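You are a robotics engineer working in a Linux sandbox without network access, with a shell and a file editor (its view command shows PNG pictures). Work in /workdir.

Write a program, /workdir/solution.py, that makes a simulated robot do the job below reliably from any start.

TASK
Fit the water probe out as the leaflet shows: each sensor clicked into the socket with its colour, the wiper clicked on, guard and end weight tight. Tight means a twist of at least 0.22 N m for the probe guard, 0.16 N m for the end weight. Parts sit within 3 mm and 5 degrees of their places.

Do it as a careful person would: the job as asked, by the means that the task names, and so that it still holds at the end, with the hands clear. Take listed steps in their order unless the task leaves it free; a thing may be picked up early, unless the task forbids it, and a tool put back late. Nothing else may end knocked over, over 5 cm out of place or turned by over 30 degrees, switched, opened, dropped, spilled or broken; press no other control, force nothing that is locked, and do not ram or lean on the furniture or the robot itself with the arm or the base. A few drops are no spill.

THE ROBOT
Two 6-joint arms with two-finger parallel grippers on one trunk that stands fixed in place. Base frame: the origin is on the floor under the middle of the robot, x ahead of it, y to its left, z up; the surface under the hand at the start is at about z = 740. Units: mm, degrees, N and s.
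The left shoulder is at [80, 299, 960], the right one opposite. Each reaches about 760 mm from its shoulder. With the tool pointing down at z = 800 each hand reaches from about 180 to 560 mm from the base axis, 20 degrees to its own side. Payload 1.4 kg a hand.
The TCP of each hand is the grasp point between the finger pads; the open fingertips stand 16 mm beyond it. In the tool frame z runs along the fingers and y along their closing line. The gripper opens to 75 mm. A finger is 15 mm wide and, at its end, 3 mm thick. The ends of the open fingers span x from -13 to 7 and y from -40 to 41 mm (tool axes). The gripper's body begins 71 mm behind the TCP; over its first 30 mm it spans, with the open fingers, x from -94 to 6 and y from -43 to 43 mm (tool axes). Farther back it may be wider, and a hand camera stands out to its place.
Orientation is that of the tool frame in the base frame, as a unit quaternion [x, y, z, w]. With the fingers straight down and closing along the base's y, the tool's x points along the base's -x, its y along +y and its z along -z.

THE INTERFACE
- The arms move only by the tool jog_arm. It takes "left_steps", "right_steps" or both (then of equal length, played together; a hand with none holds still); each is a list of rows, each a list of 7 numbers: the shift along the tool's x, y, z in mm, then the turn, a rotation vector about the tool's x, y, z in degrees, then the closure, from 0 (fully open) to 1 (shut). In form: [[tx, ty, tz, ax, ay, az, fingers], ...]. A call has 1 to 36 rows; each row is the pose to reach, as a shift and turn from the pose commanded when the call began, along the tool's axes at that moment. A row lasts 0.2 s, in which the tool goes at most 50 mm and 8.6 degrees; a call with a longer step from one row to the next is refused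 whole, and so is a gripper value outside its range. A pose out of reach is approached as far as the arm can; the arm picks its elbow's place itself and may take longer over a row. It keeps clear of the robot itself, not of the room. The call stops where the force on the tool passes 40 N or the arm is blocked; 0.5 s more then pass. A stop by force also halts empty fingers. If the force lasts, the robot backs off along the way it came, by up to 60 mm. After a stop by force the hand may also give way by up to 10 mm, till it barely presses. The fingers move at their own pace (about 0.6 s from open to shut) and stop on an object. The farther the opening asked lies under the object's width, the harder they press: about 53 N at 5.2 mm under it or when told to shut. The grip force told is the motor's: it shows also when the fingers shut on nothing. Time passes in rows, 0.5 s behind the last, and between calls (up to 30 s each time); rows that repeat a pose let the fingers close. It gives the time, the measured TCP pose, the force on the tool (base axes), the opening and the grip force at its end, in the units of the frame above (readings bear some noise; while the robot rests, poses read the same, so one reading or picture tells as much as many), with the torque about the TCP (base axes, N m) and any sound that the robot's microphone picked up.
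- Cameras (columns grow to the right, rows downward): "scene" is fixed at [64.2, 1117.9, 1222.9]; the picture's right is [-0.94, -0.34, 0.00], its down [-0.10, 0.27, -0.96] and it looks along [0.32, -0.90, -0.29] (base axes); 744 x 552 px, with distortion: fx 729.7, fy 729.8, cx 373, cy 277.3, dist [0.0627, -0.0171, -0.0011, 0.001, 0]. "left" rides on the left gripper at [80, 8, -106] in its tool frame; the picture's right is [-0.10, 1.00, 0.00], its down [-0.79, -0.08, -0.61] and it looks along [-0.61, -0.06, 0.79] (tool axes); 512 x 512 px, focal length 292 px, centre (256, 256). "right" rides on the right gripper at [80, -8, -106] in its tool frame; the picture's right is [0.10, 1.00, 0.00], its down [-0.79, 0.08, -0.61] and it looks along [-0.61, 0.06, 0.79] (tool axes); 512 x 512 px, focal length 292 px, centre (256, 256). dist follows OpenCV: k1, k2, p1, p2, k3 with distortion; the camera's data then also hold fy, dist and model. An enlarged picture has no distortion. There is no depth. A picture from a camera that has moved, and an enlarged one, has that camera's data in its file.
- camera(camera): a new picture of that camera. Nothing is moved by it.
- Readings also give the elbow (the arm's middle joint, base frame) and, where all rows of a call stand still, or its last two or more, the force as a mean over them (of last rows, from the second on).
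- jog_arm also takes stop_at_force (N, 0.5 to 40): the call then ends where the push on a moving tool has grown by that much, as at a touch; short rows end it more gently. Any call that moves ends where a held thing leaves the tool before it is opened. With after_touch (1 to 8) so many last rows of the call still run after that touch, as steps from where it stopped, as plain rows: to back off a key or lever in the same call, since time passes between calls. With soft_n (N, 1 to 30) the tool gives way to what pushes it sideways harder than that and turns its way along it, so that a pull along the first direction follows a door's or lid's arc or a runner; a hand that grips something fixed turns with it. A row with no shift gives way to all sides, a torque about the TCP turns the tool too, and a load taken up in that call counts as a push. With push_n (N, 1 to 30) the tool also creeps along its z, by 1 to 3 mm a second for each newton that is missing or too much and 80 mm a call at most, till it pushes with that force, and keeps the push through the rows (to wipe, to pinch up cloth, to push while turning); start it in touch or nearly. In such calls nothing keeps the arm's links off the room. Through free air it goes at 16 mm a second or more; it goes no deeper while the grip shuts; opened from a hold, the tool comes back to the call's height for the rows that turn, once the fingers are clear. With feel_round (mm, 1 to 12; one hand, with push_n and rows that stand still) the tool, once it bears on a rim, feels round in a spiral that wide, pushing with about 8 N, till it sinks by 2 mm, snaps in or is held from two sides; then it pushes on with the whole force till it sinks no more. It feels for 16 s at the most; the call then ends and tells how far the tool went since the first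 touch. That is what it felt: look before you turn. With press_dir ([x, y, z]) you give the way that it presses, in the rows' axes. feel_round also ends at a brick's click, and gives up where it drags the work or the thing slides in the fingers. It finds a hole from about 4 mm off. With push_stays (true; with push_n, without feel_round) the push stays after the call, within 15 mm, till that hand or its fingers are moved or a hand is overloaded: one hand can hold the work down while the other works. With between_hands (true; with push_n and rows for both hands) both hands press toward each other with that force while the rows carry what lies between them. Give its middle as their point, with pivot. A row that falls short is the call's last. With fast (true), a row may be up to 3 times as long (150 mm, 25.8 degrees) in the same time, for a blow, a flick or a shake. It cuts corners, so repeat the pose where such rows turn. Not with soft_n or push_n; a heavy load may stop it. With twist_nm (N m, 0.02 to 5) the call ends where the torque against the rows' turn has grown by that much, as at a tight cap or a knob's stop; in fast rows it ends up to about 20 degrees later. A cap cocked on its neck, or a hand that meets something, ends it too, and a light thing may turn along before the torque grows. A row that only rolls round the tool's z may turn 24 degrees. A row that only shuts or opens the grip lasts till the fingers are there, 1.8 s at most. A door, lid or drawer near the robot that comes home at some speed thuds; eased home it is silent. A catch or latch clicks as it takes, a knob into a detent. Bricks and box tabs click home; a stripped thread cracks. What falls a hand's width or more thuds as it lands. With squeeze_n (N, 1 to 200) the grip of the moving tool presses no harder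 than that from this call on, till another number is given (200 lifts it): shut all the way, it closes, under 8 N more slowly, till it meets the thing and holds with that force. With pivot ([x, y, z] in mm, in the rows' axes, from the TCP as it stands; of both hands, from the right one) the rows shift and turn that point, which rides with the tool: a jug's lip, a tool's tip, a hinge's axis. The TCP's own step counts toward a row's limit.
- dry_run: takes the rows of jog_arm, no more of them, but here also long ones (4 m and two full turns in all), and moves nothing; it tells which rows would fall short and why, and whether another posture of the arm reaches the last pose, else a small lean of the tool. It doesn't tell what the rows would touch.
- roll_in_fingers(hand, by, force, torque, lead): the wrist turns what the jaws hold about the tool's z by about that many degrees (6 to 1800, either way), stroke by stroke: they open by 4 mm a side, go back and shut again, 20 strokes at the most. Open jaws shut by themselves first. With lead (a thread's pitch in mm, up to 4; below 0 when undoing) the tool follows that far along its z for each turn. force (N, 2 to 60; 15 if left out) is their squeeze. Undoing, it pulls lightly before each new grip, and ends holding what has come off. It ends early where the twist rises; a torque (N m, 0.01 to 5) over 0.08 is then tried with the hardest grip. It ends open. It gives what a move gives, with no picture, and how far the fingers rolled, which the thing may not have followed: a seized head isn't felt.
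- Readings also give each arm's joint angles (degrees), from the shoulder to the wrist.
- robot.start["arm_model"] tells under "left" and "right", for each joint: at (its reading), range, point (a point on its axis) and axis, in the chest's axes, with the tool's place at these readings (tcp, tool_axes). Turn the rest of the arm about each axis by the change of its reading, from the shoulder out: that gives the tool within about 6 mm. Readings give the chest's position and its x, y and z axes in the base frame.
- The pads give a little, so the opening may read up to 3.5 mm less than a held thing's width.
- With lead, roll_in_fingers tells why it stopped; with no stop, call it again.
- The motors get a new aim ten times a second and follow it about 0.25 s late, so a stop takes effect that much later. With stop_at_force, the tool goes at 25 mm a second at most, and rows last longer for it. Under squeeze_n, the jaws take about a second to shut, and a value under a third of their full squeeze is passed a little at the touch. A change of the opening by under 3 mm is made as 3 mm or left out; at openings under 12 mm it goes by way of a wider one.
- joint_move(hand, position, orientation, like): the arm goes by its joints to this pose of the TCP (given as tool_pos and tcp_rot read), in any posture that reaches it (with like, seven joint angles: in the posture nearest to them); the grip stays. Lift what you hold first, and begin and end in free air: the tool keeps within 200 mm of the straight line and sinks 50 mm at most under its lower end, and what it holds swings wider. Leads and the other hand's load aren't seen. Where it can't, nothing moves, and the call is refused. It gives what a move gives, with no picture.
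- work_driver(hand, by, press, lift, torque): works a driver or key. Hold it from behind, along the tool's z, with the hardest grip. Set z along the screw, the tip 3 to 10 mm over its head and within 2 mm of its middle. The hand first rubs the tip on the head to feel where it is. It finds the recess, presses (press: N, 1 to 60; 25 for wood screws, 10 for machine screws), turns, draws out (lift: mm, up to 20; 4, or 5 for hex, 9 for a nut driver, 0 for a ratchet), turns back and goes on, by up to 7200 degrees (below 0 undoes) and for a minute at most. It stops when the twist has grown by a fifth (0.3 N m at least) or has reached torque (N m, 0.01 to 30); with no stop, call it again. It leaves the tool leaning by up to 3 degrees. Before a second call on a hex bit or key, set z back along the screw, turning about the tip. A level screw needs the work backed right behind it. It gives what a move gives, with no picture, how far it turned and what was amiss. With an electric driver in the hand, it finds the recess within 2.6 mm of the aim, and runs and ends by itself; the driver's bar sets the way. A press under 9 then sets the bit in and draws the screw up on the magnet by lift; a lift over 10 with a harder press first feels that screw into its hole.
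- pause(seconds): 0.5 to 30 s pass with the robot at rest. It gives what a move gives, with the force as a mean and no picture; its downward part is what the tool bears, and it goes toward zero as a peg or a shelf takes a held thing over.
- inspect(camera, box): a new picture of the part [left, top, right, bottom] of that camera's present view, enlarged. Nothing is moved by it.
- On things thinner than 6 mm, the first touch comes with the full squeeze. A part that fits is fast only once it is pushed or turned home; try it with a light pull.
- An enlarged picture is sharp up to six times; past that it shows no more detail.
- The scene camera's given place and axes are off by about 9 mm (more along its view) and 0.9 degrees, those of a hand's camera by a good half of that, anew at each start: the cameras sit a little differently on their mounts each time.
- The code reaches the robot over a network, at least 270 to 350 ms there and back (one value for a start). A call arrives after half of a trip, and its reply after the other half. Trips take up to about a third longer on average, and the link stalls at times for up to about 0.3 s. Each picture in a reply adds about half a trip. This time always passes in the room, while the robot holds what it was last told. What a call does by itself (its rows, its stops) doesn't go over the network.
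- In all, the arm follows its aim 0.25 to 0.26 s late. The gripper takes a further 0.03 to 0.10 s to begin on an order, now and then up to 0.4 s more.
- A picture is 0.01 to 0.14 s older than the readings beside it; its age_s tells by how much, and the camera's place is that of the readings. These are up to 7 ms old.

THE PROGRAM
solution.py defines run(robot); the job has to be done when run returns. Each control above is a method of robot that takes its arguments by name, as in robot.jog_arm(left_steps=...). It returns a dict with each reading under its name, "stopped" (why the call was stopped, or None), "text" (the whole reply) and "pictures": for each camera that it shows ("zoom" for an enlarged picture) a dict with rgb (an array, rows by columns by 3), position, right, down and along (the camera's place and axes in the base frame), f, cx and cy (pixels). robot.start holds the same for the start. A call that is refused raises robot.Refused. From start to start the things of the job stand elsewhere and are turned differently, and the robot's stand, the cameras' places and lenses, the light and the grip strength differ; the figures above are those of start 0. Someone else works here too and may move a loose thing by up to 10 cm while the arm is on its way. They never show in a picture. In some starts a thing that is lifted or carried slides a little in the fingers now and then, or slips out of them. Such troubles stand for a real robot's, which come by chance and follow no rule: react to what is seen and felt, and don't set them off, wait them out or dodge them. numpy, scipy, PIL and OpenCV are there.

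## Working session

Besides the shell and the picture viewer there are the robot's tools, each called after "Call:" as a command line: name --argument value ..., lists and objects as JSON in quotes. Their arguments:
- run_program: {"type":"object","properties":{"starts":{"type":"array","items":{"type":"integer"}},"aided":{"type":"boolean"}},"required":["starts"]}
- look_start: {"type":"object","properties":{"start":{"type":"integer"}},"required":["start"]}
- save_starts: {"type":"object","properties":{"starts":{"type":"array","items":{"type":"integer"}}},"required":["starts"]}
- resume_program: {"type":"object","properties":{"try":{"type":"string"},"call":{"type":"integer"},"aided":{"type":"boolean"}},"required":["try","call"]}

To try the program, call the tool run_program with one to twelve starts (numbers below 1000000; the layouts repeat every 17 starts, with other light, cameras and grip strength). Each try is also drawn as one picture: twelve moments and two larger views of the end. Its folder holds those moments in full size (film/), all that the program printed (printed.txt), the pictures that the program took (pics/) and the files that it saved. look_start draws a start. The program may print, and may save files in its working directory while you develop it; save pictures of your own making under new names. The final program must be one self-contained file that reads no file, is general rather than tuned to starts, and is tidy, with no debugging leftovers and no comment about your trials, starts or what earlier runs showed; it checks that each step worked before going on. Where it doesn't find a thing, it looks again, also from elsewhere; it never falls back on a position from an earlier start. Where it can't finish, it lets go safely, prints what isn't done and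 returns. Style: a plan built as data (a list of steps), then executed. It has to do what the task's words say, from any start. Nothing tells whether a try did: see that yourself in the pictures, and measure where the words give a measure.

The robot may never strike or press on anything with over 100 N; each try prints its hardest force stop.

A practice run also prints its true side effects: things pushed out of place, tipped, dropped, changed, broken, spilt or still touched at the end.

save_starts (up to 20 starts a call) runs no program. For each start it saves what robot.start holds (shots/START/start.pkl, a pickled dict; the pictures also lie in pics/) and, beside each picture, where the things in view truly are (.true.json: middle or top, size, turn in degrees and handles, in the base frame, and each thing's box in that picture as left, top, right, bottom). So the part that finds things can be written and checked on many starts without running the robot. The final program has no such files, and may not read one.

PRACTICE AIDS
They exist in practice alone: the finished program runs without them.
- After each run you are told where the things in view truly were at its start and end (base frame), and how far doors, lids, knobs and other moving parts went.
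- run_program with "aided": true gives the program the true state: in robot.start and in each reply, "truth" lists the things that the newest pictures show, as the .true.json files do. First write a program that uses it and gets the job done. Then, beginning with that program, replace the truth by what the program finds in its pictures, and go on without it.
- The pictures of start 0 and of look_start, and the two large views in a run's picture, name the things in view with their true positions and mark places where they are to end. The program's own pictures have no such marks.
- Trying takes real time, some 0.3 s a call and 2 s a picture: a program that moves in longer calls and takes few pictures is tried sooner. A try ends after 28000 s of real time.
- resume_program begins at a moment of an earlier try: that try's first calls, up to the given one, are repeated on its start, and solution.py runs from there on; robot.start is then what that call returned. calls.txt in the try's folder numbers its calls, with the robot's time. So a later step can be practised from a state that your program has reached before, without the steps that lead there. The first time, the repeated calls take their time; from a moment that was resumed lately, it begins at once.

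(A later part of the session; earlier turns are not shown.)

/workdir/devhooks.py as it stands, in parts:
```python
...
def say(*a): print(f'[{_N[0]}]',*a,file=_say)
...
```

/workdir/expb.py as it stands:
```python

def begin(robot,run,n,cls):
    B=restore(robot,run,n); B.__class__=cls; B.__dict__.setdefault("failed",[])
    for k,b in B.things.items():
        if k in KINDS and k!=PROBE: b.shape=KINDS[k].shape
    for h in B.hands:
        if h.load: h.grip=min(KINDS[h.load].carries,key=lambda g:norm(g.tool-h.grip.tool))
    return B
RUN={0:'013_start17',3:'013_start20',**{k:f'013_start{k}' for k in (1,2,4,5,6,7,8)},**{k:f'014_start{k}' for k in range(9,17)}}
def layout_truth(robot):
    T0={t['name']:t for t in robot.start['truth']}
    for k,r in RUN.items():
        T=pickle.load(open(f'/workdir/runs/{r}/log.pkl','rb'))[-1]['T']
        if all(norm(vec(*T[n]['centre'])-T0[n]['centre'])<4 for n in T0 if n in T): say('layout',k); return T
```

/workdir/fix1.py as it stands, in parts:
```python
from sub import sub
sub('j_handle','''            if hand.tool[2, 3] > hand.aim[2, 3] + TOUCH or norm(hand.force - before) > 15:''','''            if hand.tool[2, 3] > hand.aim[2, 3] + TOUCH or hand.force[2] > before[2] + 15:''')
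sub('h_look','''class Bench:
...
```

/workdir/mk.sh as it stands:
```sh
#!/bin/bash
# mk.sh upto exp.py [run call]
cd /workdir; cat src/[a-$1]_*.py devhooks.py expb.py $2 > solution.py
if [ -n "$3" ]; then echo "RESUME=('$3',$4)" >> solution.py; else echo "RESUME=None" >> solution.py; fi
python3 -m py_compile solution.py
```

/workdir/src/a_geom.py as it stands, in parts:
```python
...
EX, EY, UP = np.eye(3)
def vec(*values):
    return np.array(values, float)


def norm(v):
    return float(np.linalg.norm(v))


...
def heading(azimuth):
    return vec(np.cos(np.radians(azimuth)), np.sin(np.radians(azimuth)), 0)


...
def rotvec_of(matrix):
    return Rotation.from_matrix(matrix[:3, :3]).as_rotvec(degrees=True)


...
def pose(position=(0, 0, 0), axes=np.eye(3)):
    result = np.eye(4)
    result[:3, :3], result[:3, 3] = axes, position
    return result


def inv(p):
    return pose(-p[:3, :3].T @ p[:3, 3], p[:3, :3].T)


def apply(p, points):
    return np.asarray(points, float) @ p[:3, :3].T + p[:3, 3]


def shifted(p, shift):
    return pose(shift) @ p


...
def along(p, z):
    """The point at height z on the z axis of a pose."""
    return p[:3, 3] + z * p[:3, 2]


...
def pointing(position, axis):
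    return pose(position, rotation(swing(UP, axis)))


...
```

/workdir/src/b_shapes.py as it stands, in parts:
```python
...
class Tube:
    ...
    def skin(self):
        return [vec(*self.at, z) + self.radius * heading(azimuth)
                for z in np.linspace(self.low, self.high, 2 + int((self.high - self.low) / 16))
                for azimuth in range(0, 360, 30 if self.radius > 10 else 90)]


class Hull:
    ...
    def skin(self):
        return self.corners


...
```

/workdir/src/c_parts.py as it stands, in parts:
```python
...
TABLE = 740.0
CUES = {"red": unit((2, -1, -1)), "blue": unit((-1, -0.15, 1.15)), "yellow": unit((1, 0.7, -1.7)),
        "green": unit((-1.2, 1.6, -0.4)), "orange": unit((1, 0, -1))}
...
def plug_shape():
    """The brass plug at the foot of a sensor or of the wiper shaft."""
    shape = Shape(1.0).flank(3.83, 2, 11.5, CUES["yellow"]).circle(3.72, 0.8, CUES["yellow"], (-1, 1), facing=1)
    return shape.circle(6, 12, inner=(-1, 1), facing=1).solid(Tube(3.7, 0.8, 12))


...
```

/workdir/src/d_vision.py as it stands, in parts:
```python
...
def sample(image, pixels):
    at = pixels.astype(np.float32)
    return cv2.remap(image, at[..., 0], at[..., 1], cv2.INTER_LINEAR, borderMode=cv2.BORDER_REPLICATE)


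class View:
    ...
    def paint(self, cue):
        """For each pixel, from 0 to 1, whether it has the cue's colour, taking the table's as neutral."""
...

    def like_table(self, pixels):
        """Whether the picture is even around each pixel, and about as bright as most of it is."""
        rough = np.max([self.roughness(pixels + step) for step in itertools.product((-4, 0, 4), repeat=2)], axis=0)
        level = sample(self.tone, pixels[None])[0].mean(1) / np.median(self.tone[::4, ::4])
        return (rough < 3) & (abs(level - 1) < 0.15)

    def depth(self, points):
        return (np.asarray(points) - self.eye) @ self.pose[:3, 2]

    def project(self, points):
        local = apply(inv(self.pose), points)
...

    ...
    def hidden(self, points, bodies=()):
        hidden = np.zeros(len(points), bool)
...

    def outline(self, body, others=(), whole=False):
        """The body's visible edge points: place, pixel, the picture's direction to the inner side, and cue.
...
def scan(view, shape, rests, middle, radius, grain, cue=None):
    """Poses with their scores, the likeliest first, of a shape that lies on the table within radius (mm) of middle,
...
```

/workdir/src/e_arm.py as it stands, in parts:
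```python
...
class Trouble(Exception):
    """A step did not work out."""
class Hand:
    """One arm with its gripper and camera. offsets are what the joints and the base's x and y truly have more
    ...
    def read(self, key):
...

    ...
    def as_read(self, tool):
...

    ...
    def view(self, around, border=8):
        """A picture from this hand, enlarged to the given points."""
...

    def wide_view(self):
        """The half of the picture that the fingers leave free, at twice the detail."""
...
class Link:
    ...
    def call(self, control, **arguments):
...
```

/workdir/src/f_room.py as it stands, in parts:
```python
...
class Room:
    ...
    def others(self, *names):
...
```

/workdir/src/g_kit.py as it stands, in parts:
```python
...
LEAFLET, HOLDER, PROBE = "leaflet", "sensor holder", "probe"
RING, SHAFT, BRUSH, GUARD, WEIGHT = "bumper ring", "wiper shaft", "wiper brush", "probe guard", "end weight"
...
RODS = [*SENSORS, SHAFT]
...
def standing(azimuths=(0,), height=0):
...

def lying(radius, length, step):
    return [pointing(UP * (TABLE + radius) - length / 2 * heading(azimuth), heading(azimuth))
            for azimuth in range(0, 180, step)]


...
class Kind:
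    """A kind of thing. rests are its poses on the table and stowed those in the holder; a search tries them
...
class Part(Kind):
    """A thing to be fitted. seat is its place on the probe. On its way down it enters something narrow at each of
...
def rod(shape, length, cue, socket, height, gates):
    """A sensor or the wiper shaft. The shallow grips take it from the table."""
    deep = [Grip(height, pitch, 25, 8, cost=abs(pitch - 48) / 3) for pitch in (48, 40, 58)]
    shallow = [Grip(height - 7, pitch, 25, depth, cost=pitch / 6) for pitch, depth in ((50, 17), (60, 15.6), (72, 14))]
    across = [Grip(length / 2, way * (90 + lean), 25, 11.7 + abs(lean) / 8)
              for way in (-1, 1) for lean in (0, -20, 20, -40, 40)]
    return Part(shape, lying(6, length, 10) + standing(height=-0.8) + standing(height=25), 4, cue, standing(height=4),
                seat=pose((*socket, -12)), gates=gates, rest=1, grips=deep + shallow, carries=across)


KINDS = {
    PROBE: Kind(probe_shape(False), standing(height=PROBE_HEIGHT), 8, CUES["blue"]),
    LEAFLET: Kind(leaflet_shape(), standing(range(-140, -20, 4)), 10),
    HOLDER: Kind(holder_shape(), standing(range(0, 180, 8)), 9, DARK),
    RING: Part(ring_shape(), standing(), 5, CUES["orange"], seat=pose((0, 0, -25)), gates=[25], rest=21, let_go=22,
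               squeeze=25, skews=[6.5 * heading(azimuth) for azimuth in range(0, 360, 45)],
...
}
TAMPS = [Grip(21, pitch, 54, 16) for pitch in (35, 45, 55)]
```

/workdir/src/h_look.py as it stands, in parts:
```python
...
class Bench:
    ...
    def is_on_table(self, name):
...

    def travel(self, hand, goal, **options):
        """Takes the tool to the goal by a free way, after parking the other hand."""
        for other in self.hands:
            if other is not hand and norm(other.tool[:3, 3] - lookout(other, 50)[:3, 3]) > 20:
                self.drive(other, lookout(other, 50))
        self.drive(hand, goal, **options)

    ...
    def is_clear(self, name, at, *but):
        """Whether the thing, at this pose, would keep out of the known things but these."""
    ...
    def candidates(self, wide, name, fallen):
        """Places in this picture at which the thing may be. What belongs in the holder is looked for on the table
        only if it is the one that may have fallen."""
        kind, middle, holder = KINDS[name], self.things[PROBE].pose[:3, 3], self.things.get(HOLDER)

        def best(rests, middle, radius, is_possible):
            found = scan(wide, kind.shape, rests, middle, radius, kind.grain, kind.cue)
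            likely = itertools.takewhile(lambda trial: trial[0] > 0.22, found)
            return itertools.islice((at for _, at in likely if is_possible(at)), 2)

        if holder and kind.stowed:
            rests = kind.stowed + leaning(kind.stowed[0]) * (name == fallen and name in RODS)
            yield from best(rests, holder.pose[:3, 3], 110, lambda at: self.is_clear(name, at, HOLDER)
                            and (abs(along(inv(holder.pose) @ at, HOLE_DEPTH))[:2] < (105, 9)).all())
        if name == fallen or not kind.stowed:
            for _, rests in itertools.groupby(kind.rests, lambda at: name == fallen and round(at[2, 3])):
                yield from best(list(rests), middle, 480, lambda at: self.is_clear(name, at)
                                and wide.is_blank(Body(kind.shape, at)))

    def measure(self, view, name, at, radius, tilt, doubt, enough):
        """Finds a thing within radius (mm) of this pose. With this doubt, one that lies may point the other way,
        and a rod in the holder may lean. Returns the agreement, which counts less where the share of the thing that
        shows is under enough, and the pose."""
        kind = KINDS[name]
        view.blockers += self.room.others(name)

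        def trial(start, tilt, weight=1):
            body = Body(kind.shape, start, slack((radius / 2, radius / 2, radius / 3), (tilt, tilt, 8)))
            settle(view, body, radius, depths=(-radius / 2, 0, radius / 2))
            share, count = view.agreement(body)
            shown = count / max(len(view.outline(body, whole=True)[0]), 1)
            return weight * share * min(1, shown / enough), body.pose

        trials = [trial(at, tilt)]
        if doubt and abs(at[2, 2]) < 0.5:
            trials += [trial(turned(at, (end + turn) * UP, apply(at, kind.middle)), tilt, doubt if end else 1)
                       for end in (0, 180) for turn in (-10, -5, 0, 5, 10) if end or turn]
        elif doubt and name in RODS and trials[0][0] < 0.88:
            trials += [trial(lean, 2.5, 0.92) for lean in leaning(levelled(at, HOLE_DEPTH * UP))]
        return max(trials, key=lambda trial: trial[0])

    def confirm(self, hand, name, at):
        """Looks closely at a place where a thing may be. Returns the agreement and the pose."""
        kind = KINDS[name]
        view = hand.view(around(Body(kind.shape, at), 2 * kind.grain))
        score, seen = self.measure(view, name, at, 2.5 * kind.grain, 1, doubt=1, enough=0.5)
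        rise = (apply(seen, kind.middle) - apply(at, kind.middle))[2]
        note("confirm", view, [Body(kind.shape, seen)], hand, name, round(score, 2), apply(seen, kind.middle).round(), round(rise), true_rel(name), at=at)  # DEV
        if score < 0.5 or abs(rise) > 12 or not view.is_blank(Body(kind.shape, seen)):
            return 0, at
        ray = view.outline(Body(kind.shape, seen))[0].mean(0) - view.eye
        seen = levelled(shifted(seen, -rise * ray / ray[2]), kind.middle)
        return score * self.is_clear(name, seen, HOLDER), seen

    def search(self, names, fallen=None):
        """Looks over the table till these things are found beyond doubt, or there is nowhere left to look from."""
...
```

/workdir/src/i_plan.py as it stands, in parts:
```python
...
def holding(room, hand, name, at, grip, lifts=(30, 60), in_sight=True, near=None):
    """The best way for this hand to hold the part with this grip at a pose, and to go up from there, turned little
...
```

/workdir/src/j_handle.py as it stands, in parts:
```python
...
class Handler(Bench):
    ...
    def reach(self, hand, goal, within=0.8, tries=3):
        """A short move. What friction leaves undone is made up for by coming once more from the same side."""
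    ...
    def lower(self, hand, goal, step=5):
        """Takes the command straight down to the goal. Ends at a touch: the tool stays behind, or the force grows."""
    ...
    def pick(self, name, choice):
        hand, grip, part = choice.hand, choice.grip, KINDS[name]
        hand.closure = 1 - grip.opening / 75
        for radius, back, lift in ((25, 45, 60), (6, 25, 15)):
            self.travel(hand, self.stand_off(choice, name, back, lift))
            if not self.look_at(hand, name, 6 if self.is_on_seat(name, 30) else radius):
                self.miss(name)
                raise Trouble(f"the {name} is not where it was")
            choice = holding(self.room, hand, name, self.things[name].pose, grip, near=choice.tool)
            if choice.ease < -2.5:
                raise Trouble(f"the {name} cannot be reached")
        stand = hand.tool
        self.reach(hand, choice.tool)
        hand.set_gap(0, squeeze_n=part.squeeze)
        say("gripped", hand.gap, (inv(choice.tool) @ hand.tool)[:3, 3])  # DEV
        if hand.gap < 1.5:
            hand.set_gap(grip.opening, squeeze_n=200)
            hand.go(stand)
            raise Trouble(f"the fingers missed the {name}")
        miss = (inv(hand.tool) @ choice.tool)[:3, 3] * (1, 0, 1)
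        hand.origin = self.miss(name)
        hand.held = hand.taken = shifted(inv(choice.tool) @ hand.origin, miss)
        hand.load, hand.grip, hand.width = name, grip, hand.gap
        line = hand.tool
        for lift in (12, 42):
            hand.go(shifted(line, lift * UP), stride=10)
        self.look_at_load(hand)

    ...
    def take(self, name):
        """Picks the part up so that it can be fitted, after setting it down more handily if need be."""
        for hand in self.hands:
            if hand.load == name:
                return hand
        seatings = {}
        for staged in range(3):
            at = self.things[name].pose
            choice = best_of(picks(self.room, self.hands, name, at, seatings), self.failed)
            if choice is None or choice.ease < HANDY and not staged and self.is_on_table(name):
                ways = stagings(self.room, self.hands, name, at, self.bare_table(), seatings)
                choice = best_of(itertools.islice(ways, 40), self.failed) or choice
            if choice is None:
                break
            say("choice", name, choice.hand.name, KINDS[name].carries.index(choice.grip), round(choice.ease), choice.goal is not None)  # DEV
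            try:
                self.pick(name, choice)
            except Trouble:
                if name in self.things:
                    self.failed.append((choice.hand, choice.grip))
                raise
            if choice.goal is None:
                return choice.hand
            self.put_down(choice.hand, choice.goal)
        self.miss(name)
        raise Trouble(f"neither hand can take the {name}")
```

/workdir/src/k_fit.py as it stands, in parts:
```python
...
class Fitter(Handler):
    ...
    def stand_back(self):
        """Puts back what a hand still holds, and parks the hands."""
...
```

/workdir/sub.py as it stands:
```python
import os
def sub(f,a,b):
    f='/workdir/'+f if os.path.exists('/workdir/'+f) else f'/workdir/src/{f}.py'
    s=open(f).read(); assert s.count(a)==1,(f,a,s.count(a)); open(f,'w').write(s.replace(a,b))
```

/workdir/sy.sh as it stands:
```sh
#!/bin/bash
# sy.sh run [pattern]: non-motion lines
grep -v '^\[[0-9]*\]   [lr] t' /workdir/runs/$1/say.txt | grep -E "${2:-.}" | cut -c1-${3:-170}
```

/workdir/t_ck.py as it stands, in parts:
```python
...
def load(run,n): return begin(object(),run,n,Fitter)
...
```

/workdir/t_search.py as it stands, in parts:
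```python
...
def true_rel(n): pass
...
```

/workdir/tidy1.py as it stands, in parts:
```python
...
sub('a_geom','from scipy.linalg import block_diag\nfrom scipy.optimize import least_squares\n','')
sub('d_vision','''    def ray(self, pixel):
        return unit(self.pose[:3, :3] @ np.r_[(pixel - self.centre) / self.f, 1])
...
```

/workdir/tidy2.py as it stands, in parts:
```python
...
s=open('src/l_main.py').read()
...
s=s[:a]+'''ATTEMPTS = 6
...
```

```bash
cd /workdir && cat >> t_ck.py <<'E'
import json
from PIL import Image
class Replay:
    """robot stub that answers inspect calls from a run's folder"""
    def __init__(s,run,B):
        s.run,s.B=run,B; s.C={c['n']:c for c in pickle.load(open(f'/workdir/runs/{run}/calls.pkl','rb'))}
    def at(s,n):
        s.n=n; k=max(k for k,c in s.C.items() if k<n and 'left_tool_pos' in c['reply']); s.B.link.reading=s.C[k]['reply']; s.B.link.robot=s
    def inspect(s,camera,box):
        p=f'/workdir/runs/{s.run}/pics/{s.n:03d}_zoom'; d=json.load(open(p+'.json')); d['rgb']=np.array(Image.open(p+'.png').convert('RGB')); s.n+=1
        return dict(pictures=dict(zoom=d),text='')
def wides(run):
    return [(c['n'],c['args']['camera']) for c in pickle.load(open(f'/workdir/runs/{run}/calls.pkl','rb')) if c['control']=='inspect' and c['args']['box']==[0,0,256,256]]
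E
cat runs/068_start76/pics/303_zoom.json | head -c 600; ls runs/068_start76/pics | grep -E '^30[2-5]'
cat > /tmp/t2.py <<'E'
exec(open("/workdir/t_ck.py").read())
run='068_start76'; B=load(run,298); R=Replay(run,B); B.things.pop(SHAFT,None)
kind=KINDS[SHAFT]; T=vec(538,222,746); mid=B.things[PROBE].pose[:3,3]
plug=plug_shape()
for n,cam in wides(run):
    if not 298<n<420: continue
    R.at(n); h=B.hands[cam=='right']; w=h.wide_view(); w.blockers[1:]=B.room.others()
    px=w.project(T); t0=_time.time()
    f=[(s,at) for s,at in itertools.islice(scan(w,kind.shape,kind.rests[:18],mid,480,4),200)]
    rank=[(i,round(s,2),apply(at,kind.middle).round()) for i,(s,at) in enumerate(f) if norm(apply(at,kind.middle)-T)<25][:2]
    t1=_time.time()
    g=[(round(s,2),apply(at,(0,0,6)).round()) for s,at in itertools.islice(scan(w,plug,lying(6,12,30),mid,480,3,CUES['yellow']),3)]
    print(n,cam,px.round(),bool(w.hidden(T[None])[0]),rank,round(t1-t0),'|',g,round(_time.time()-t1))
E
python3 /tmp/t2.py
```

```text
302_zoom.json
302_zoom.png
304_zoom.json
304_zoom.png
305_zoom.json
305_zoom.pngcat: runs/068_start76/pics/303_zoom.json: No such file or directory
Traceback (most recent call last):
  File "/tmp/t2.py", line 7, in <module>
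    R.at(n); h=B.hands[cam=='right']; w=h.wide_view(); w.blockers[1:]=B.room.others()
                                        ~~~~~~~~~~~^^
  File "all", line 839, in wide_view
  File "all", line 2077, in _call
  File "all", line 878, in call
  File "<string>", line 22, in inspect
FileNotFoundError: [Errno 2] No such file or directory: '/workdir/runs/068_start76/pics/303_zoom.json'
```

```bash
cd /workdir && python3 - <<'E'
s=open('t_ck.py').read()
s=s.replace("p=f'/workdir/runs/{s.run}/pics/{s.n:03d}_zoom'; d=","F=sorted(glob.glob(f'/workdir/runs/{s.run}/pics/*_zoom.json'),key=lambda f:int(f.split('/')[-1].split('_')[0])); I=[k for k,c in s.C.items() if c['control']=='inspect']; assert len(F)==len(I),(len(F),len(I))\n        p=F[I.index(s.n)][:-5]; d=")
open('t_ck.py','w').write(s)
E
python3 /tmp/t2.py
```

```text
303 left [778. 253.] False [(2, 0.48, array([530., 221., 746.]))] 16 | [(0.9, array([499., 243., 746.])), (0.0, array([589., 225., 746.])), (0.0, array([619., 228., 746.]))] 1
319 left [435. 329.] False [(2, 0.48, array([538., 221., 746.])), (4, 0.44, array([522., 225., 746.]))] 13 | [(0.74, array([493., 249., 746.])), (0.11, array([481., 252., 746.])), (0.03, array([502., 240., 746.]))] 0
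331 right [613. 462.] False [(0, 0.58, array([522., 221., 746.])), (2, 0.56, array([542., 209., 746.]))] 15 | [(0.65, array([493., 240., 746.])), (0.0, array([481., 225., 746.])), (0.0, array([448., 207., 746.]))] 0
341 right [1052.  376.] False [(58, 0.16, array([562., 225., 746.]))] 12 | [(0.12, array([574., 222., 746.])), (0.03, array([589., 228., 746.])), (0.0, array([619., 132., 746.]))] 0
350 right [814. 289.] False [(0, 0.62, array([530., 213., 746.])), (14, 0.36, array([538., 229., 746.]))] 12 | [(0.74, array([490., 237., 746.])), (0.0, array([589., 111., 746.])), (0.0, array([601.,  60., 746.]))] 0
360 left [729. -24.] False [(40, 0.14, array([542., 225., 746.])), (42, 0.14, array([558., 225., 746.]))] 11 | [(0.17, array([604., -39., 746.])), (0.0, array([589., 228., 746.])), (0.0, array([589., -51., 746.]))] 0
369 left [ 37. 230.] False [(2, 0.39, array([534., 233., 746.])), (7, 0.33, array([522., 221., 746.]))] 5 | [(0.91, array([493., 246., 746.])), (0.13, array([481., 252., 746.])), (0.01, array([508., 240., 746.]))] 0
378 left [198.  28.] False [(11, 0.22, array([546., 225., 746.])), (15, 0.19, array([522., 225., 746.]))] 6 | [(0.01, array([589., 225., 746.])), (0.0, array([610., 222., 746.])), (0.0, array([985., -66., 746.]))] 0
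388 right [1793.  -33.] False [] 6 | [] 0
397 right [2039.  -73.] False [] 6 | [] 0
404 right [405. 318.] False [(0, 0.58, array([546., 217., 746.])), (1, 0.58, array([526., 225., 746.]))] 11 | [(0.78, array([496., 246., 746.])), (0.0, array([625.,  81., 746.])), (0.0, array([592.,  63., 746.]))] 0
414 left [1384. -387.] False [] 10 | [(0.0, array([646., -21., 746.])), (0.0, array([697., -84., 746.])), (0.0, array([ 694., -111.,  746.]))] 0
```

```bash
cd /workdir && cat st_slack.py | head -30; python3 st_slack.py 2>&1 | cut -c1-200 | tail -40
```

```text
import glob,re
for d in sorted(glob.glob('/workdir/runs/0[3-9]*')):
    try: L=open(d+'/say.txt').read().split('\n')
    except: continue
    part='';held=False;ev=[]
    for l in L:
        m=re.search(r'\] STEP (\w+ \w+)',l)
        if m: part=m.group(1)
        if '] gripped' in l: held=True; w=float(l.split()[2]); k=0; continue
        m=re.search(r'gap ([\d.]+)/([\d.]+)',l)
        if held and m:
            k+=1
            if 'squeeze_n' in l or float(m.group(1))>w+3: held=False
            elif 'left the tool' in l: ev.append(f'{part}:slip@{k}'); held=False
            elif float(m.group(2))<8: ev.append(f'{part}:slack@{k}')
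    if ev: print(d[14:],ev[:6])
038_start17 ['probe guard:slack@2', 'probe guard:slip@3']
051_start24 ['end weight:slip@3']
052_start18 ['probe guard:slip@2']
065_start65 ['end weight:slip@2']
065_start72 ['end weight:slip@3']
065_start75 ['probe guard:slack@2', 'probe guard:slack@114']
066_start75 ['blue sensor:slack@1', 'probe guard:slip@2']
066_start76 ['wiper shaft:slip@2']
068_start76 ['wiper shaft:slack@1', 'wiper shaft:slip@3']
```

```bash
cd /workdir && cp -r src src_bak11 && python3 - <<'E'
import glob,re,numpy as np,collections
D=collections.defaultdict(list)
for d in sorted(glob.glob('/workdir/runs/06[3-6]*')):
    try: L=open(d+'/say.txt').read().split('\n')
    except: continue
    for l in L:
        m=re.search(r'\] look (\w+ \w+) ([\d.]+) \[(.*?)\] \[(.*?)\]',l)
        if m and float(m.group(2))>0.55: D[m.group(1)].append(float(m.group(4).split()[2]))
for k,v in D.items(): v=np.sort(v); print(k,len(v),v[:4],v[-4:])
E
```

```text
bumper ring 56 [-3.24 -2.81 -2.49 -2.47] [1.37 1.44 1.48 2.34]
green sensor 54 [-3.36 -2.89 -2.82 -2.42] [1.27 1.72 1.86 2.46]
yellow sensor 54 [-3.28 -2.63 -2.57 -2.43] [0.78 1.12 1.4  1.5 ]
red sensor 56 [-2.34 -2.03 -1.61 -1.59] [1.61 1.73 1.78 1.8 ]
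blue sensor 54 [-2.45 -2.23 -2.04 -1.99] [1.63 1.69 2.13 2.16]
wiper shaft 54 [-23.88  -5.74  -4.7   -4.61] [4.01 4.15 4.21 5.36]
wiper brush 50 [-1.67 -1.46 -1.37 -1.24] [2.59 2.62 2.74 2.84]
probe guard 78 [-3.29 -2.28 -2.16 -2.03] [1.59 1.72 1.74 1.84]
end weight 52 [-1.9  -1.32 -1.11 -1.04] [2.13 2.77 6.69 7.93]
```

```bash
cd /workdir && python3 - <<'E'
from sub import sub
sub('d_vision','''    def like_table(self, pixels):''','''    def shows_brass(self, body):
        """Whether what is in sight of the body's brass has that colour in the picture."""
        points, pixels, normal, cues = self.outline(body)
        inner = (pixels + 2.5 * normal * self.f / self.depth(points)[:, None])[cues @ CUES["yellow"] > 0.99]
        return len(inner) < 8 or sample(self.paint(CUES["yellow"]), inner[None]).mean() > 0.3

    def like_table(self, pixels):''')
sub('g_kit','''def lying(radius, length, step):
    return [pointing(UP * (TABLE + radius) - length / 2 * heading(azimuth), heading(azimuth))
            for azimuth in range(0, 180, step)]
''','''def lying(radius, length, step, span=180):
    return [pointing(UP * (TABLE + radius) - length / 2 * heading(azimuth), heading(azimuth))
            for azimuth in range(0, span, step)]
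''')
sub('g_kit','''    return Part(shape, lying(6, length, 10) + standing(height=-0.8) + standing(height=25), 4, cue, standing(height=4),
                seat=pose((*socket, -12)), gates=gates, rest=1, grips=deep + shallow, carries=across)
''','''    rests = lying(6, length, 10) * (cue is not None) + standing(height=-0.8) + standing(height=25)
    return Part(shape, rests, 4, cue, standing(height=4), seat=pose((*socket, -12)), gates=gates, rest=1,
                grips=deep + shallow, carries=across)
''')
sub('g_kit','''TAMPS = [''','''PLUG = Kind(plug_shape(), lying(6, 12, 30), 3, CUES["yellow"])
TAMPS = [''')
sub('h_look','''        only if it is the one that may have fallen."""''','''        only if it is the one that may have fallen; a lying rod shows best by its plug."""''')
sub('h_look','''        def best(rests, middle, radius, is_possible):''','''        def best(rests, middle, radius, is_possible, kind=kind):''')
sub('h_look','''        if name == fallen or not kind.stowed:
''','''        if name == fallen and name in RODS:
            for plug in best(PLUG.rests, middle, 480, lambda at: True, PLUG):
                spokes = scan(wide, kind.shape, lying(6, 12, 4, 360), along(plug, 6), 0, 1.5)
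                yield from itertools.islice((at for _, at in spokes if self.is_clear(name, at)), 1)
        if name == fallen or not kind.stowed:
''')
sub('h_look','''        and a rod in the holder may lean. Returns the agreement, which counts less where the share of the thing that
        shows is under enough, and the pose."""''','''        and a rod in the holder may lean. Returns the agreement, which counts less where the share of the thing that
        shows is under enough or its brass is missing, and the pose."""''')
sub('h_look','''            return weight * share * min(1, shown / enough), body.pose
''','''            if abs(apply(body.pose - at, kind.middle)[2]) > 12:
                return 0, at
            return weight * share * min(1, shown / enough) * (1 if view.shows_brass(body) else 0.6), body.pose
''')
sub('h_look','''        if score < 0.5 or abs(rise) > 12 or not''','''        if score < 0.5 or not''')
sub('h_look','''    def travel(self, hand, goal''','''    def sunk(self, name):
        """How far the thing seems to be sunk into the table, by the errors of arm and camera."""
        thing = self.things[name]
        return UP * max(TABLE - apply(thing.pose, thing.shape.skin())[:, 2].min(), 0)

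    def travel(self, hand, goal''')
sub('j_handle','''            choice = holding(self.room, hand, name, self.things[name].pose, grip, near=choice.tool)
            if choice.ease < -2.5:
                raise Trouble(f"the {name} cannot be reached")
        stand = hand.tool
        self.reach(hand, choice.tool)
''','''            sunk = self.sunk(name)
            choice = holding(self.room, hand, name, shifted(self.things[name].pose, sunk), grip, near=choice.tool)
            if choice.ease < -2.5:
                raise Trouble(f"the {name} cannot be reached")
        stand, choice.tool = hand.tool, shifted(choice.tool, -sunk)
        self.reach(hand, choice.tool)
        if name in RODS and self.is_on_table(name):
            self.lower(hand, shifted(choice.tool, -12 * UP), step=3)
''')
sub('j_handle','''            at = self.things[name].pose
            choice = best_of''','''            at = shifted(self.things[name].pose, self.sunk(name))
            choice = best_of''')
E
grep -n -A3 'def apply' src/a_geom.py
cat > expdrop.py <<'E'

# ---- deliberate drops (development only)
import random
DROPS={}
_send0=Hand.send
def _send(self,path,**o):
    d=DROPS.get(self.load)
    if d and self.closure>0.9 and 'squeeze_n' not in o:
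        d[0]-=1
        if d[0]<=0 and len(path)>1:
            name,self.load=self.load,None; del DROPS[name]
            cut=int((len(path)-1)*d[1]); back=inv(self.as_read(self.aim)); steps=[back@self.as_read(g) for g in path[:cut+3]]
            rows=[[float(x) for x in (*s[:3,3],*rotvec_of(s),1 if k<cut else max(0,1-(self.width+7)/75))] for k,s in enumerate(steps)]
            self.link.call('jog_arm',**{f'{self.name}_steps':rows}); self.aim=self.tool; self.link.call('pause',seconds=1); _send0(self,[self.aim]*3)
            self.link.call('camera',camera='scene'); say('DROPPED',name,true_rel(name))
            raise Trouble(f"the {name} slipped out of the fingers")
    return _send0(self,path,**o)
Hand.send=_send
_run0=run
_carry0=carry_out
def carry_out(bench,step):
    if step.part in ONLY: DROPS[step.part]=[random.choice((2,3,3)),random.uniform(0.1,0.7)]
    elif step.part in SKIP: return
    try: _carry0(bench,step)
    except Trouble as t:
        say('GAVEUP',step.part,t); print('GAVEUP',step.part,t); bench.stand_back()
ONLY=[*RODS]; SKIP=[RING,BRUSH,GUARD,WEIGHT]
E
cat exp0.py; ./mk.sh l expdrop.py
```

```text
79:def apply(p, points):
80-    return np.asarray(points, float) @ p[:3, :3].T + p[:3, 3]
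81-
82-
```

Call:
run_program --starts '[87,88,89,90]' --aided true

```text
start 87: the program ran to its end; ended at 2536 s after 1291 calls; force stops 0; side effects: none; picture: runs/069_start87/film.png
truly, at the start (base frame, mm): bumper ring middle [405.0, -367.0, 745.0], turned 98.0 degrees; green oxygen sensor middle [593.0, 307.0, 783.0], turned -117.0 degrees; blue acidity sensor middle [577.0, 274.0, 783.0], turned -117.0 degrees; yellow turbidity sensor middle [561.0, 242.0, 783.0], turned -117.0 degrees; red conductivity sensor middle [545.0, 210.0, 783.0], turned -117.0 degrees; wiper shaft middle [529.0, 178.0, 795.0], turned -117.0 degrees; wiper brush middle [508.0, 136.0, 780.0], turned -117.0 degrees; probe guard middle [535.0, -234.0, 769.0], turned -64.0 degrees; end weight middle [439.0, -75.0, 750.0], turned -114.0 degrees; silicone bung middle [520.0, 565.0, 753.0], turned -90.0 degrees; funnel lid middle [585.0, 505.0, 753.0], turned -90.0 degrees; filter funnel middle [590.0, 625.0, 779.0], turned -90.0 degrees
truly, at the end (base frame, mm): bumper ring middle [405.0, -367.0, 745.0], turned 98.0 degrees; green oxygen sensor middle [647.0, 203.0, 746.0], turned 155.0 degrees; blue acidity sensor middle [548.0, 21.0, 877.0], turned 45.0 degrees; yellow turbidity sensor middle [572.0, 21.0, 877.0], turned -138.0 degrees; red conductivity sensor middle [548.0, -2.0, 877.0], turned -128.0 degrees; wiper shaft middle [462.0, 32.0, 746.0], turned 28.0 degrees; wiper brush middle [508.0, 137.0, 780.0], turned -117.0 degrees; probe guard middle [535.0, -234.0, 769.0], turned -64.0 degrees; end weight middle [439.0, -75.0, 750.0], turned -114.0 degrees
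Trying again: the green sensor slipped out of the fingers.
Trying again: neither hand can take the green sensor.
Trying again: neither hand can take the green sensor.
Trying again: neither hand can take the green sensor.
Trying again: neither hand can take the green sensor.
GAVEUP green sensor neither hand can take the green sensor
Trying again: the yellow sensor slipped out of the fingers.
Trying again: the red sensor slipped out of the fingers.
Trying again: the blue sensor slipped out of the fingers.
Trying again: the wiper shaft slipped out of the fingers.
Trying again: neither hand can take the wiper shaft.
Trying again: the wiper shaft is not where it was.
Trying again: the wiper shaft is not where it was.
Trying again: the wiper shaft is not where it was.
GAVEUP wiper shaft the wiper shaft is not where it was
Not done: bumper ring, green sensor, wiper shaft, wiper brush, probe guard, end weight.

start 88: the program ran to its end; ended at 3423 s after 1683 calls; force stops 0; side effects: none; picture: runs/069_start88/film.png
truly, at the start (base frame, mm): bumper ring middle [357.0, -27.0, 745.0], turned -64.0 degrees; green oxygen sensor middle [531.0, 250.0, 783.0], turned -112.0 degrees; blue acidity sensor middle [517.0, 217.0, 783.0], turned -112.0 degrees; yellow turbidity sensor middle [504.0, 184.0, 783.0], turned -112.0 degrees; red conductivity sensor middle [490.0, 150.0, 783.0], turned -112.0 degrees; wiper shaft middle [477.0, 117.0, 795.0], turned -112.0 degrees; wiper brush middle [460.0, 74.0, 780.0], turned -112.0 degrees; probe guard middle [627.0, -101.0, 769.0], turned 145.0 degrees; end weight middle [450.0, -197.0, 750.0], turned -59.0 degrees; silicone bung middle [470.0, 515.0, 753.0], turned -90.0 degrees; filter funnel middle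 [540.0, 575.0, 779.0], turned -90.0 degrees; funnel lid middle [535.0, 455.0, 753.0], turned -90.0 degrees; suction flask middle [505.0, 697.0, 795.0], turned -90.0 degrees; sensor holder middle [496.0, 163.0, 765.0], turned -112.0 degrees
truly, at the end (base frame, mm): bumper ring middle [357.0, -27.0, 745.0], turned -64.0 degrees; green oxygen sensor middle [400.0, 96.0, 746.0], turned 160.0 degrees; blue acidity sensor middle [498.0, -29.0, 877.0], turned -124.0 degrees; yellow turbidity sensor middle [522.0, -29.0, 877.0], turned -145.0 degrees; red conductivity sensor middle [493.0, 38.0, 754.0], turned -3.0 degrees; wiper shaft middle [476.0, 63.0, 772.0], turned 157.0 degrees; wiper brush middle [459.0, 74.0, 780.0], turned -112.0 degrees; probe guard middle [627.0, -101.0, 769.0], turned 145.0 degrees; end weight middle [450.0, -197.0, 750.0], turned -59.0 degrees; silicone bung middle [470.0, 515.0, 753.0], turned -90.0 degrees
Trying again: the green sensor slipped out of the fingers.
Trying again: neither hand can take the green sensor.
Trying again: the left arm is held up.
Trying again: the left arm is held up.
Trying again: the left arm is held up.
GAVEUP green sensor the left arm is held up
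Trying again: the yellow sensor slipped out of the fingers.
Trying again: the red sensor slipped out of the fingers.
Trying again: neither hand can take the red sensor.
Trying again: neither hand can take the red sensor.
Trying again: neither hand can take the red sensor.
Trying again: neither hand can take the red sensor.
GAVEUP red sensor neither hand can take the red sensor
Trying again: the blue sensor slipped out of the fingers.
Trying again: the wiper shaft slipped out of the fingers.
Trying again: the wiper shaft cannot be reached.
Trying again: the wiper shaft cannot be reached.
Trying again: the fingers missed the wiper shaft.
Trying again: the wiper shaft is not where it was.
GAVEUP wiper shaft neither hand can take the wiper shaft
Not done: bumper ring, red sensor, green sensor, wiper shaft, wiper brush, probe guard, end weight.

start 89: the program ran to its end; ended at 4221 s after 2287 calls; force stops 0; side effects: none; picture: runs/069_start89/film.png
truly, at the start (base frame, mm): bumper ring middle [523.0, -282.0, 745.0], turned 63.0 degrees; green oxygen sensor middle [500.0, 262.0, 783.0], turned -103.0 degrees; blue acidity sensor middle [492.0, 227.0, 783.0], turned -103.0 degrees; yellow turbidity sensor middle [484.0, 192.0, 783.0], turned -103.0 degrees; red conductivity sensor middle [476.0, 157.0, 783.0], turned -103.0 degrees; wiper shaft middle [468.0, 122.0, 795.0], turned -103.0 degrees; wiper brush middle [457.0, 76.0, 780.0], turned -103.0 degrees; probe guard middle [540.0, -150.0, 769.0], turned 82.0 degrees; end weight middle [657.0, -3.0, 750.0], turned 26.0 degrees; silicone bung middle [520.0, 615.0, 753.0], turned -90.0 degrees; sensor holder middle [479.0, 170.0, 765.0], turned -103.0 degrees; funnel lid middle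 [585.0, 555.0, 753.0], turned -90.0 degrees
truly, at the end (base frame, mm): bumper ring middle [523.0, -282.0, 745.0], turned 63.0 degrees; green oxygen sensor middle [572.0, 48.0, 877.0], turned -24.0 degrees; blue acidity sensor middle [548.0, 71.0, 877.0], turned -121.0 degrees; yellow turbidity sensor middle [504.0, 128.0, 746.0], turned 167.0 degrees; red conductivity sensor middle [548.0, 48.0, 877.0], turned -91.0 degrees; wiper shaft middle [479.0, 121.0, 772.0], turned -121.0 degrees; wiper brush middle [457.0, 76.0, 780.0], turned -103.0 degrees; probe guard middle [540.0, -150.0, 769.0], turned 82.0 degrees; end weight middle [657.0, -3.0, 750.0], turned 26.0 degrees
Trying again: the green sensor slipped out of the fingers.
Trying again: neither hand can take the green sensor.
Trying again: neither hand can take the green sensor.
Trying again: the green sensor cannot be reached.
Trying again: the green sensor cannot be reached.
Trying again: the yellow sensor slipped out of the fingers.
Trying again: neither hand can take the yellow sensor.
Trying again: the yellow sensor is nowhere to be seen.
Trying again: neither hand can take the yellow sensor.
Trying again: neither hand can take the yellow sensor.
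GAVEUP yellow sensor neither hand can take the yellow sensor
Trying again: the red sensor slipped out of the fingers.
Trying again: the blue sensor slipped out of the fingers.
Trying again: the wiper shaft slipped out of the fingers.
Trying again: neither hand can take the wiper shaft.
Trying again: neither hand can take the wiper shaft.
Trying again: neither hand can take the wiper shaft.
Trying again: neither hand can take the wiper shaft.
GAVEUP wiper shaft the wiper shaft is not where it was
Not done: bumper ring, yellow sensor, wiper shaft, wiper brush, probe guard, end weight.

start 90: the program ran to its end; ended at 3569 s after 1701 calls; force stops 4, the hardest at 46 N; side effects: none; picture: runs/069_start90/film.png
truly, at the start (base frame, mm): bumper ring middle [458.0, -236.0, 745.0], turned -123.0 degrees; green oxygen sensor middle [442.0, 296.0, 783.0], turned -103.0 degrees; blue acidity sensor middle [433.0, 261.0, 783.0], turned -103.0 degrees; yellow turbidity sensor middle [425.0, 226.0, 783.0], turned -103.0 degrees; red conductivity sensor middle [417.0, 191.0, 783.0], turned -103.0 degrees; wiper shaft middle [408.0, 156.0, 795.0], turned -103.0 degrees; wiper brush middle [398.0, 110.0, 780.0], turned -103.0 degrees; probe guard middle [618.0, 14.0, 769.0], turned 42.0 degrees; end weight middle [491.0, -87.0, 750.0], turned -93.0 degrees; silicone bung middle [470.0, 665.0, 753.0], turned -90.0 degrees; sensor holder middle [420.0, 204.0, 765.0], turned -103.0 degrees; funnel lid middle [535.0, 605.0, 753.0], turned -90.0 degrees; filter funnel middle [540.0, 725.0, 779.0], turned -90.0 degrees
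truly, at the end (base frame, mm): bumper ring middle [458.0, -236.0, 745.0], turned -123.0 degrees; blue acidity sensor middle [498.0, 121.0, 877.0], turned -175.0 degrees; yellow turbidity sensor middle [449.0, 170.0, 746.0], turned -18.0 degrees; red conductivity sensor middle [498.0, 98.0, 877.0], turned -110.0 degrees; wiper shaft middle [470.0, 160.0, 756.0], turned 137.0 degrees; wiper brush middle [397.0, 110.0, 780.0], turned -103.0 degrees; probe guard middle [618.0, 14.0, 769.0], turned 42.0 degrees; end weight middle [491.0, -87.0, 750.0], turned -93.0 degrees
Trying again: the green sensor slipped out of the fingers.
Trying again: the green sensor has not clicked in.
Trying again: the probe is not to be made out.
Trying again: the probe is not to be made out.
Trying again: the probe is not to be made out.
GAVEUP green sensor the probe is not to be made out
Trying again: the yellow sensor slipped out of the fingers.
Trying again: neither hand can take the yellow sensor.
Trying again: neither hand can take the yellow sensor.
Trying again: neither hand can take the yellow sensor.
Trying again: neither hand can take the yellow sensor.
GAVEUP yellow sensor neither hand can take the yellow sensor
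Trying again: the red sensor slipped out of the fingers.
Trying again: the blue sensor slipped out of the fingers.
Trying again: the wiper shaft slipped out of the fingers.
Trying again: neither hand can take the wiper shaft.
Trying again: neither hand can take the wiper shaft.
Trying again: neither hand can take the wiper shaft.
Trying again: the wiper shaft is not where it was.
GAVEUP wiper shaft neither hand can take the wiper shaft
Not done: bumper ring, green sensor, yellow sensor, wiper shaft, wiper brush, probe guard, end weight.
```

```bash
cd /workdir; for s in 87 88 89 90; do echo == $s; ./sy.sh 069_start$s 'DROPPED|TROUBLE|choice|gripped|GAVEUP' 130 | awk '!/TROUBLE the .* slipped/' | sed 's/sensor//; s/TROUBLE/TR/' | awk '{k=$2 $3 $4 $5 $6; if (k!=p) print; p=k}' | cut -c1-110; done
```

```text
== 87
[54] choice green  left 0 32 False
[61] gripped 10.9 [ 0.41 -0.81  1.49]
[68] DROPPED green  ('T', 640, 193, 738, 154, 90)
[126] TR neither hand can take the green  ('T', 640, 193, 738, 154, 90)
[408] GAVEUP green  neither hand can take the green sensor
[410] choice yellow  left 0 32 False
[417] gripped 10.9 [-1.57  0.12  0.52]
[422] DROPPED yellow  ('T', 561, 242, 744, -115, 0)
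[481] choice yellow  left 0 32 False
[489] gripped 10.9 [ 0.88 -0.68 -0.94]
[521] choice red  left 0 31 False
[527] gripped 10.5 [ 0.42 -0.47  0.33]
[532] DROPPED red  ('T', 547, 209, 744, -119, 6)
[593] choice red  left 0 30 False
[601] gripped 10.9 [-0.96 -0.21 -0.25]
[636] choice blue  left 3 21 False
[644] gripped 10.5 [ 0.34  0.38 -0.28]
[651] DROPPED blue  ('T', 590, 152, 739, -42, 90)
[753] choice blue  left 9 19 True
[760] gripped 10.2 [0.46 0.01 0.27]
[775] choice blue  left 3 16 False
[786] gripped 11.2 [-2.52  1.15  2.71]
[814] choice wiper shaft right 2 28 False
[821] gripped 10.2 [-0.13  0.25  0.39]
[828] DROPPED wiper shaft ('T', 617, 159, 739, -121, 90)
[956] TR neither hand can take the wiper shaft ('T', 617, 159, 739, -121, 90)
[1015] choice wiper shaft right 3 16 False
[1018] TR the wiper shaft is not where it was ('T', 617, 159, 739, -121, 90)
[1129] choice wiper shaft left 15 16 True
[1142] gripped 10.5 [1.02 0.65 4.43]
[1159] choice wiper shaft right 4 13 False
[1162] TR the wiper shaft is not where it was ('T', 462, 32, 738, 28, 90)
[1221] choice wiper shaft right 4 11 False
[1224] TR the wiper shaft is not where it was ('T', 462, 32, 738, 28, 90)
[1284] choice wiper shaft right 4 11 False
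[1287] TR the wiper shaft is not where it was ('T', 462, 32, 738, 28, 90)
[1287] GAVEUP wiper shaft the wiper shaft is not where it was
== 88
[54] choice green  left 0 32 False
[62] gripped 10.7 [-0.49 -0.62 -0.59]
[69] DROPPED green  ('T', 519, 74, 738, 172, 90)
[144] TR neither hand can take the green  ('T', 519, 74, 738, 172, 90)
[220] choice green  left 13 4 True
[224] TR the left arm is held up ('T', 519, 74, 738, 172, 90)
[258] choice green  left 13 4 True
[262] TR the left arm is held up ('T', 519, 74, 738, 172, 90)
[295] choice green  left 13 4 True
[299] TR the left arm is held up ('T', 519, 74, 738, 172, 90)
[333] choice green  left 13 4 True
[337] TR the left arm is held up ('T', 519, 74, 738, 172, 90)
[337] GAVEUP green  the left arm is held up
[339] choice yellow  left 0 32 False
[347] gripped 11.1 [-1.29 -0.37  0.08]
[352] DROPPED yellow  ('T', 508, 183, 743, -127, 11)
[418] choice yellow  left 0 32 False
[426] gripped 10.9 [ 0.17 -1.3   0.58]
[459] choice red  left 0 32 False
[466] gripped 11.1 [-1.47 -0.31  0.22]
[473] DROPPED red  ('T', 499, 44, 737, 36, 77)
[616] TR neither hand can take the red  ('T', 499, 44, 737, 36, 77)
[1167] GAVEUP red  neither hand can take the red sensor
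[1169] choice blue  left 0 29 False
[1176] gripped 10.7 [-1.16 -0.31  0.33]
[1181] DROPPED blue  ('T', 518, 217, 744, -112, 0)
[1249] choice blue  left 0 29 False
[1257] gripped 10.7 [-1.04  0.34 -0.23]
[1288] choice wiper shaft right 0 30 False
[1297] gripped 10.3 [-0.3  -0.58 -1.2 ]
[1304] DROPPED wiper shaft ('T', 476, 63, 764, 157, 90)
[1437] choice wiper shaft left 13 19 True
[1440] TR the wiper shaft cannot be reached ('T', 476, 63, 764, 157, 90)
[1473] choice wiper shaft left 9 18 True
[1485] gripped 11.1 [1.19 1.47 4.75]
[1504] choice wiper shaft left 3 16 False
[1506] TR the wiper shaft cannot be reached ('T', 476, 63, 764, 157, 90)
[1506] choice wiper shaft left 5 12 False
[1517] gripped 0.0 [ 1.67 -8.77 -1.31]
[1519] TR the fingers missed the wiper shaft ('T', 476, 63, 764, 157, 90)
[1552] choice wiper shaft right 7 22 True
[1554] TR the wiper shaft is not where it was ('T', 476, 63, 764, 157, 90)
[1679] TR neither hand can take the wiper shaft ('T', 476, 63, 764, 157, 90)
[1679] GAVEUP wiper shaft neither hand can take the wiper shaft
== 89
[94] choice green  left 0 32 False
[101] gripped 10.8 [-0.84  0.69  0.02]
[108] DROPPED green  ('T', 534, 144, 736, -129, 77)
[243] TR neither hand can take the green  ('T', 534, 144, 736, -129, 77)
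[497] choice green  left 15 11 True
[500] TR the green  cannot be reached ('T', 534, 144, 736, -129, 77)
[533] choice green  left 9 10 True
[542] gripped 10.8 [ 1.32 -0.02  0.48]
[560] choice green  left 0 19 False
[562] TR the green  cannot be reached ('T', 585, 242, 739, -159, 90)
[595] choice green  left 13 17 True
[608] gripped 10.8 [1.28 1.21 4.1 ]
[625] choice green  left 3 16 False
[636] gripped 11.2 [ 0.54  0.15 -0.74]
[677] choice yellow  left 0 25 False
[683] gripped 10.8 [-0.75 -1.3   0.94]
[690] DROPPED yellow  ('T', 504, 128, 741, -179, 95)
[801] TR neither hand can take the yellow  ('T', 504, 128, 741, -179, 95)
[884] TR the yellow  is nowhere to be seen ('T', 504, 128, 741, -179, 95)
[992] TR neither hand can take the yellow  ('T', 504, 128, 741, -179, 95)
[1222] GAVEUP yellow  neither hand can take the yellow sensor
[1224] choice red  left 0 30 False
[1232] gripped 10.8 [-0.67  0.33  0.06]
[1239] DROPPED red  ('T', 474, 159, 743, -92, 7)
[1314] choice red  left 0 30 False
[1322] gripped 10.8 [0.85 0.48 0.38]
[1351] choice blue  left 0 25 False
[1359] gripped 10.8 [ 0.34 -0.29  0.37]
[1366] DROPPED blue  ('T', 532, 159, 736, 156, 80)
[1475] choice blue  left 6 15 True
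[1482] gripped 10.5 [ 1.36 -0.04  2.11]
[1500] choice blue  left 5 13 False
[1511] gripped 10.8 [ 2.03 -2.58  2.7 ]
[1540] choice wiper shaft left 0 31 False
[1546] gripped 10.5 [-0.29 -0.06  0.11]
[1553] DROPPED wiper shaft ('T', 479, 121, 764, -121, 90)
[1711] TR neither hand can take the wiper shaft ('T', 479, 121, 764, -121, 90)
[2281] choice wiper shaft left 5 5 False
[2283] TR the wiper shaft is not where it was ('T', 479, 121, 764, -121, 90)
[2283] GAVEUP wiper shaft the wiper shaft is not where it was
== 90
[46] choice green  left 0 32 False
[54] gripped 10.7 [-0.11 -0.67 -0.34]
[61] DROPPED green  ('T', 626, 576, 738, 71, 90)
[124] choice green  left 15 15 True
[135] gripped 10.4 [ 0.76 -2.54  2.63]
[152] choice green  left 5 12 False
[163] gripped 10.7 [-0.17  0.91  1.24]
[229] TR the green  has not clicked in ('T', 524, 96, 841, -6, 5)
[245] TR the probe is not to be made out ('T', 523, 97, 848, -5, 2)
[277] GAVEUP green  the probe is not to be made out
[294] choice yellow  right 0 32 False
[301] gripped 10.9 [ 0.87 -1.02  0.77]
[308] DROPPED yellow  ('T', 447, 170, 740, 167, 90)
[407] TR neither hand can take the yellow  ('T', 447, 170, 740, 167, 90)
[779] GAVEUP yellow  neither hand can take the yellow sensor
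[781] choice red  left 0 31 False
[789] gripped 10.7 [-0.96 -0.59  0.24]
[796] DROPPED red  ('T', 413, 191, 743, -101, 8)
[855] choice red  left 0 31 False
[863] gripped 10.4 [-0.25  0.46  0.53]
[892] choice blue  left 0 24 False
[898] gripped 10.9 [ 0.01  0.49 -0.36]
[903] DROPPED blue  ('T', 433, 261, 744, -104, 0)
[959] choice blue  left 0 24 False
[967] gripped 10.9 [ 0.23 -0.29 -0.04]
[996] choice wiper shaft left 0 32 False
[1003] gripped 10.4 [-0.45 -0.19  0.24]
[1010] DROPPED wiper shaft ('T', 470, 160, 748, 137, 90)
[1151] TR neither hand can take the wiper shaft ('T', 470, 160, 748, 137, 90)
[1560] choice wiper shaft left 5 3 True
[1563] TR the wiper shaft is not where it was ('T', 470, 160, 748, 137, 90)
[1697] TR neither hand can take the wiper shaft ('T', 470, 160, 748, 137, 90)
[1697] GAVEUP wiper shaft neither hand can take the wiper shaft
```

```bash
cd /workdir && sed -i 's/^ONLY=.*/ONLY=[GUARD,WEIGHT]; SKIP=[RING,*RODS,BRUSH]/; s/random.choice((2,3,3))/random.choice((2,3,3,3))/' expdrop.py && ./mk.sh l expdrop.py
```

```text
(no output)
```

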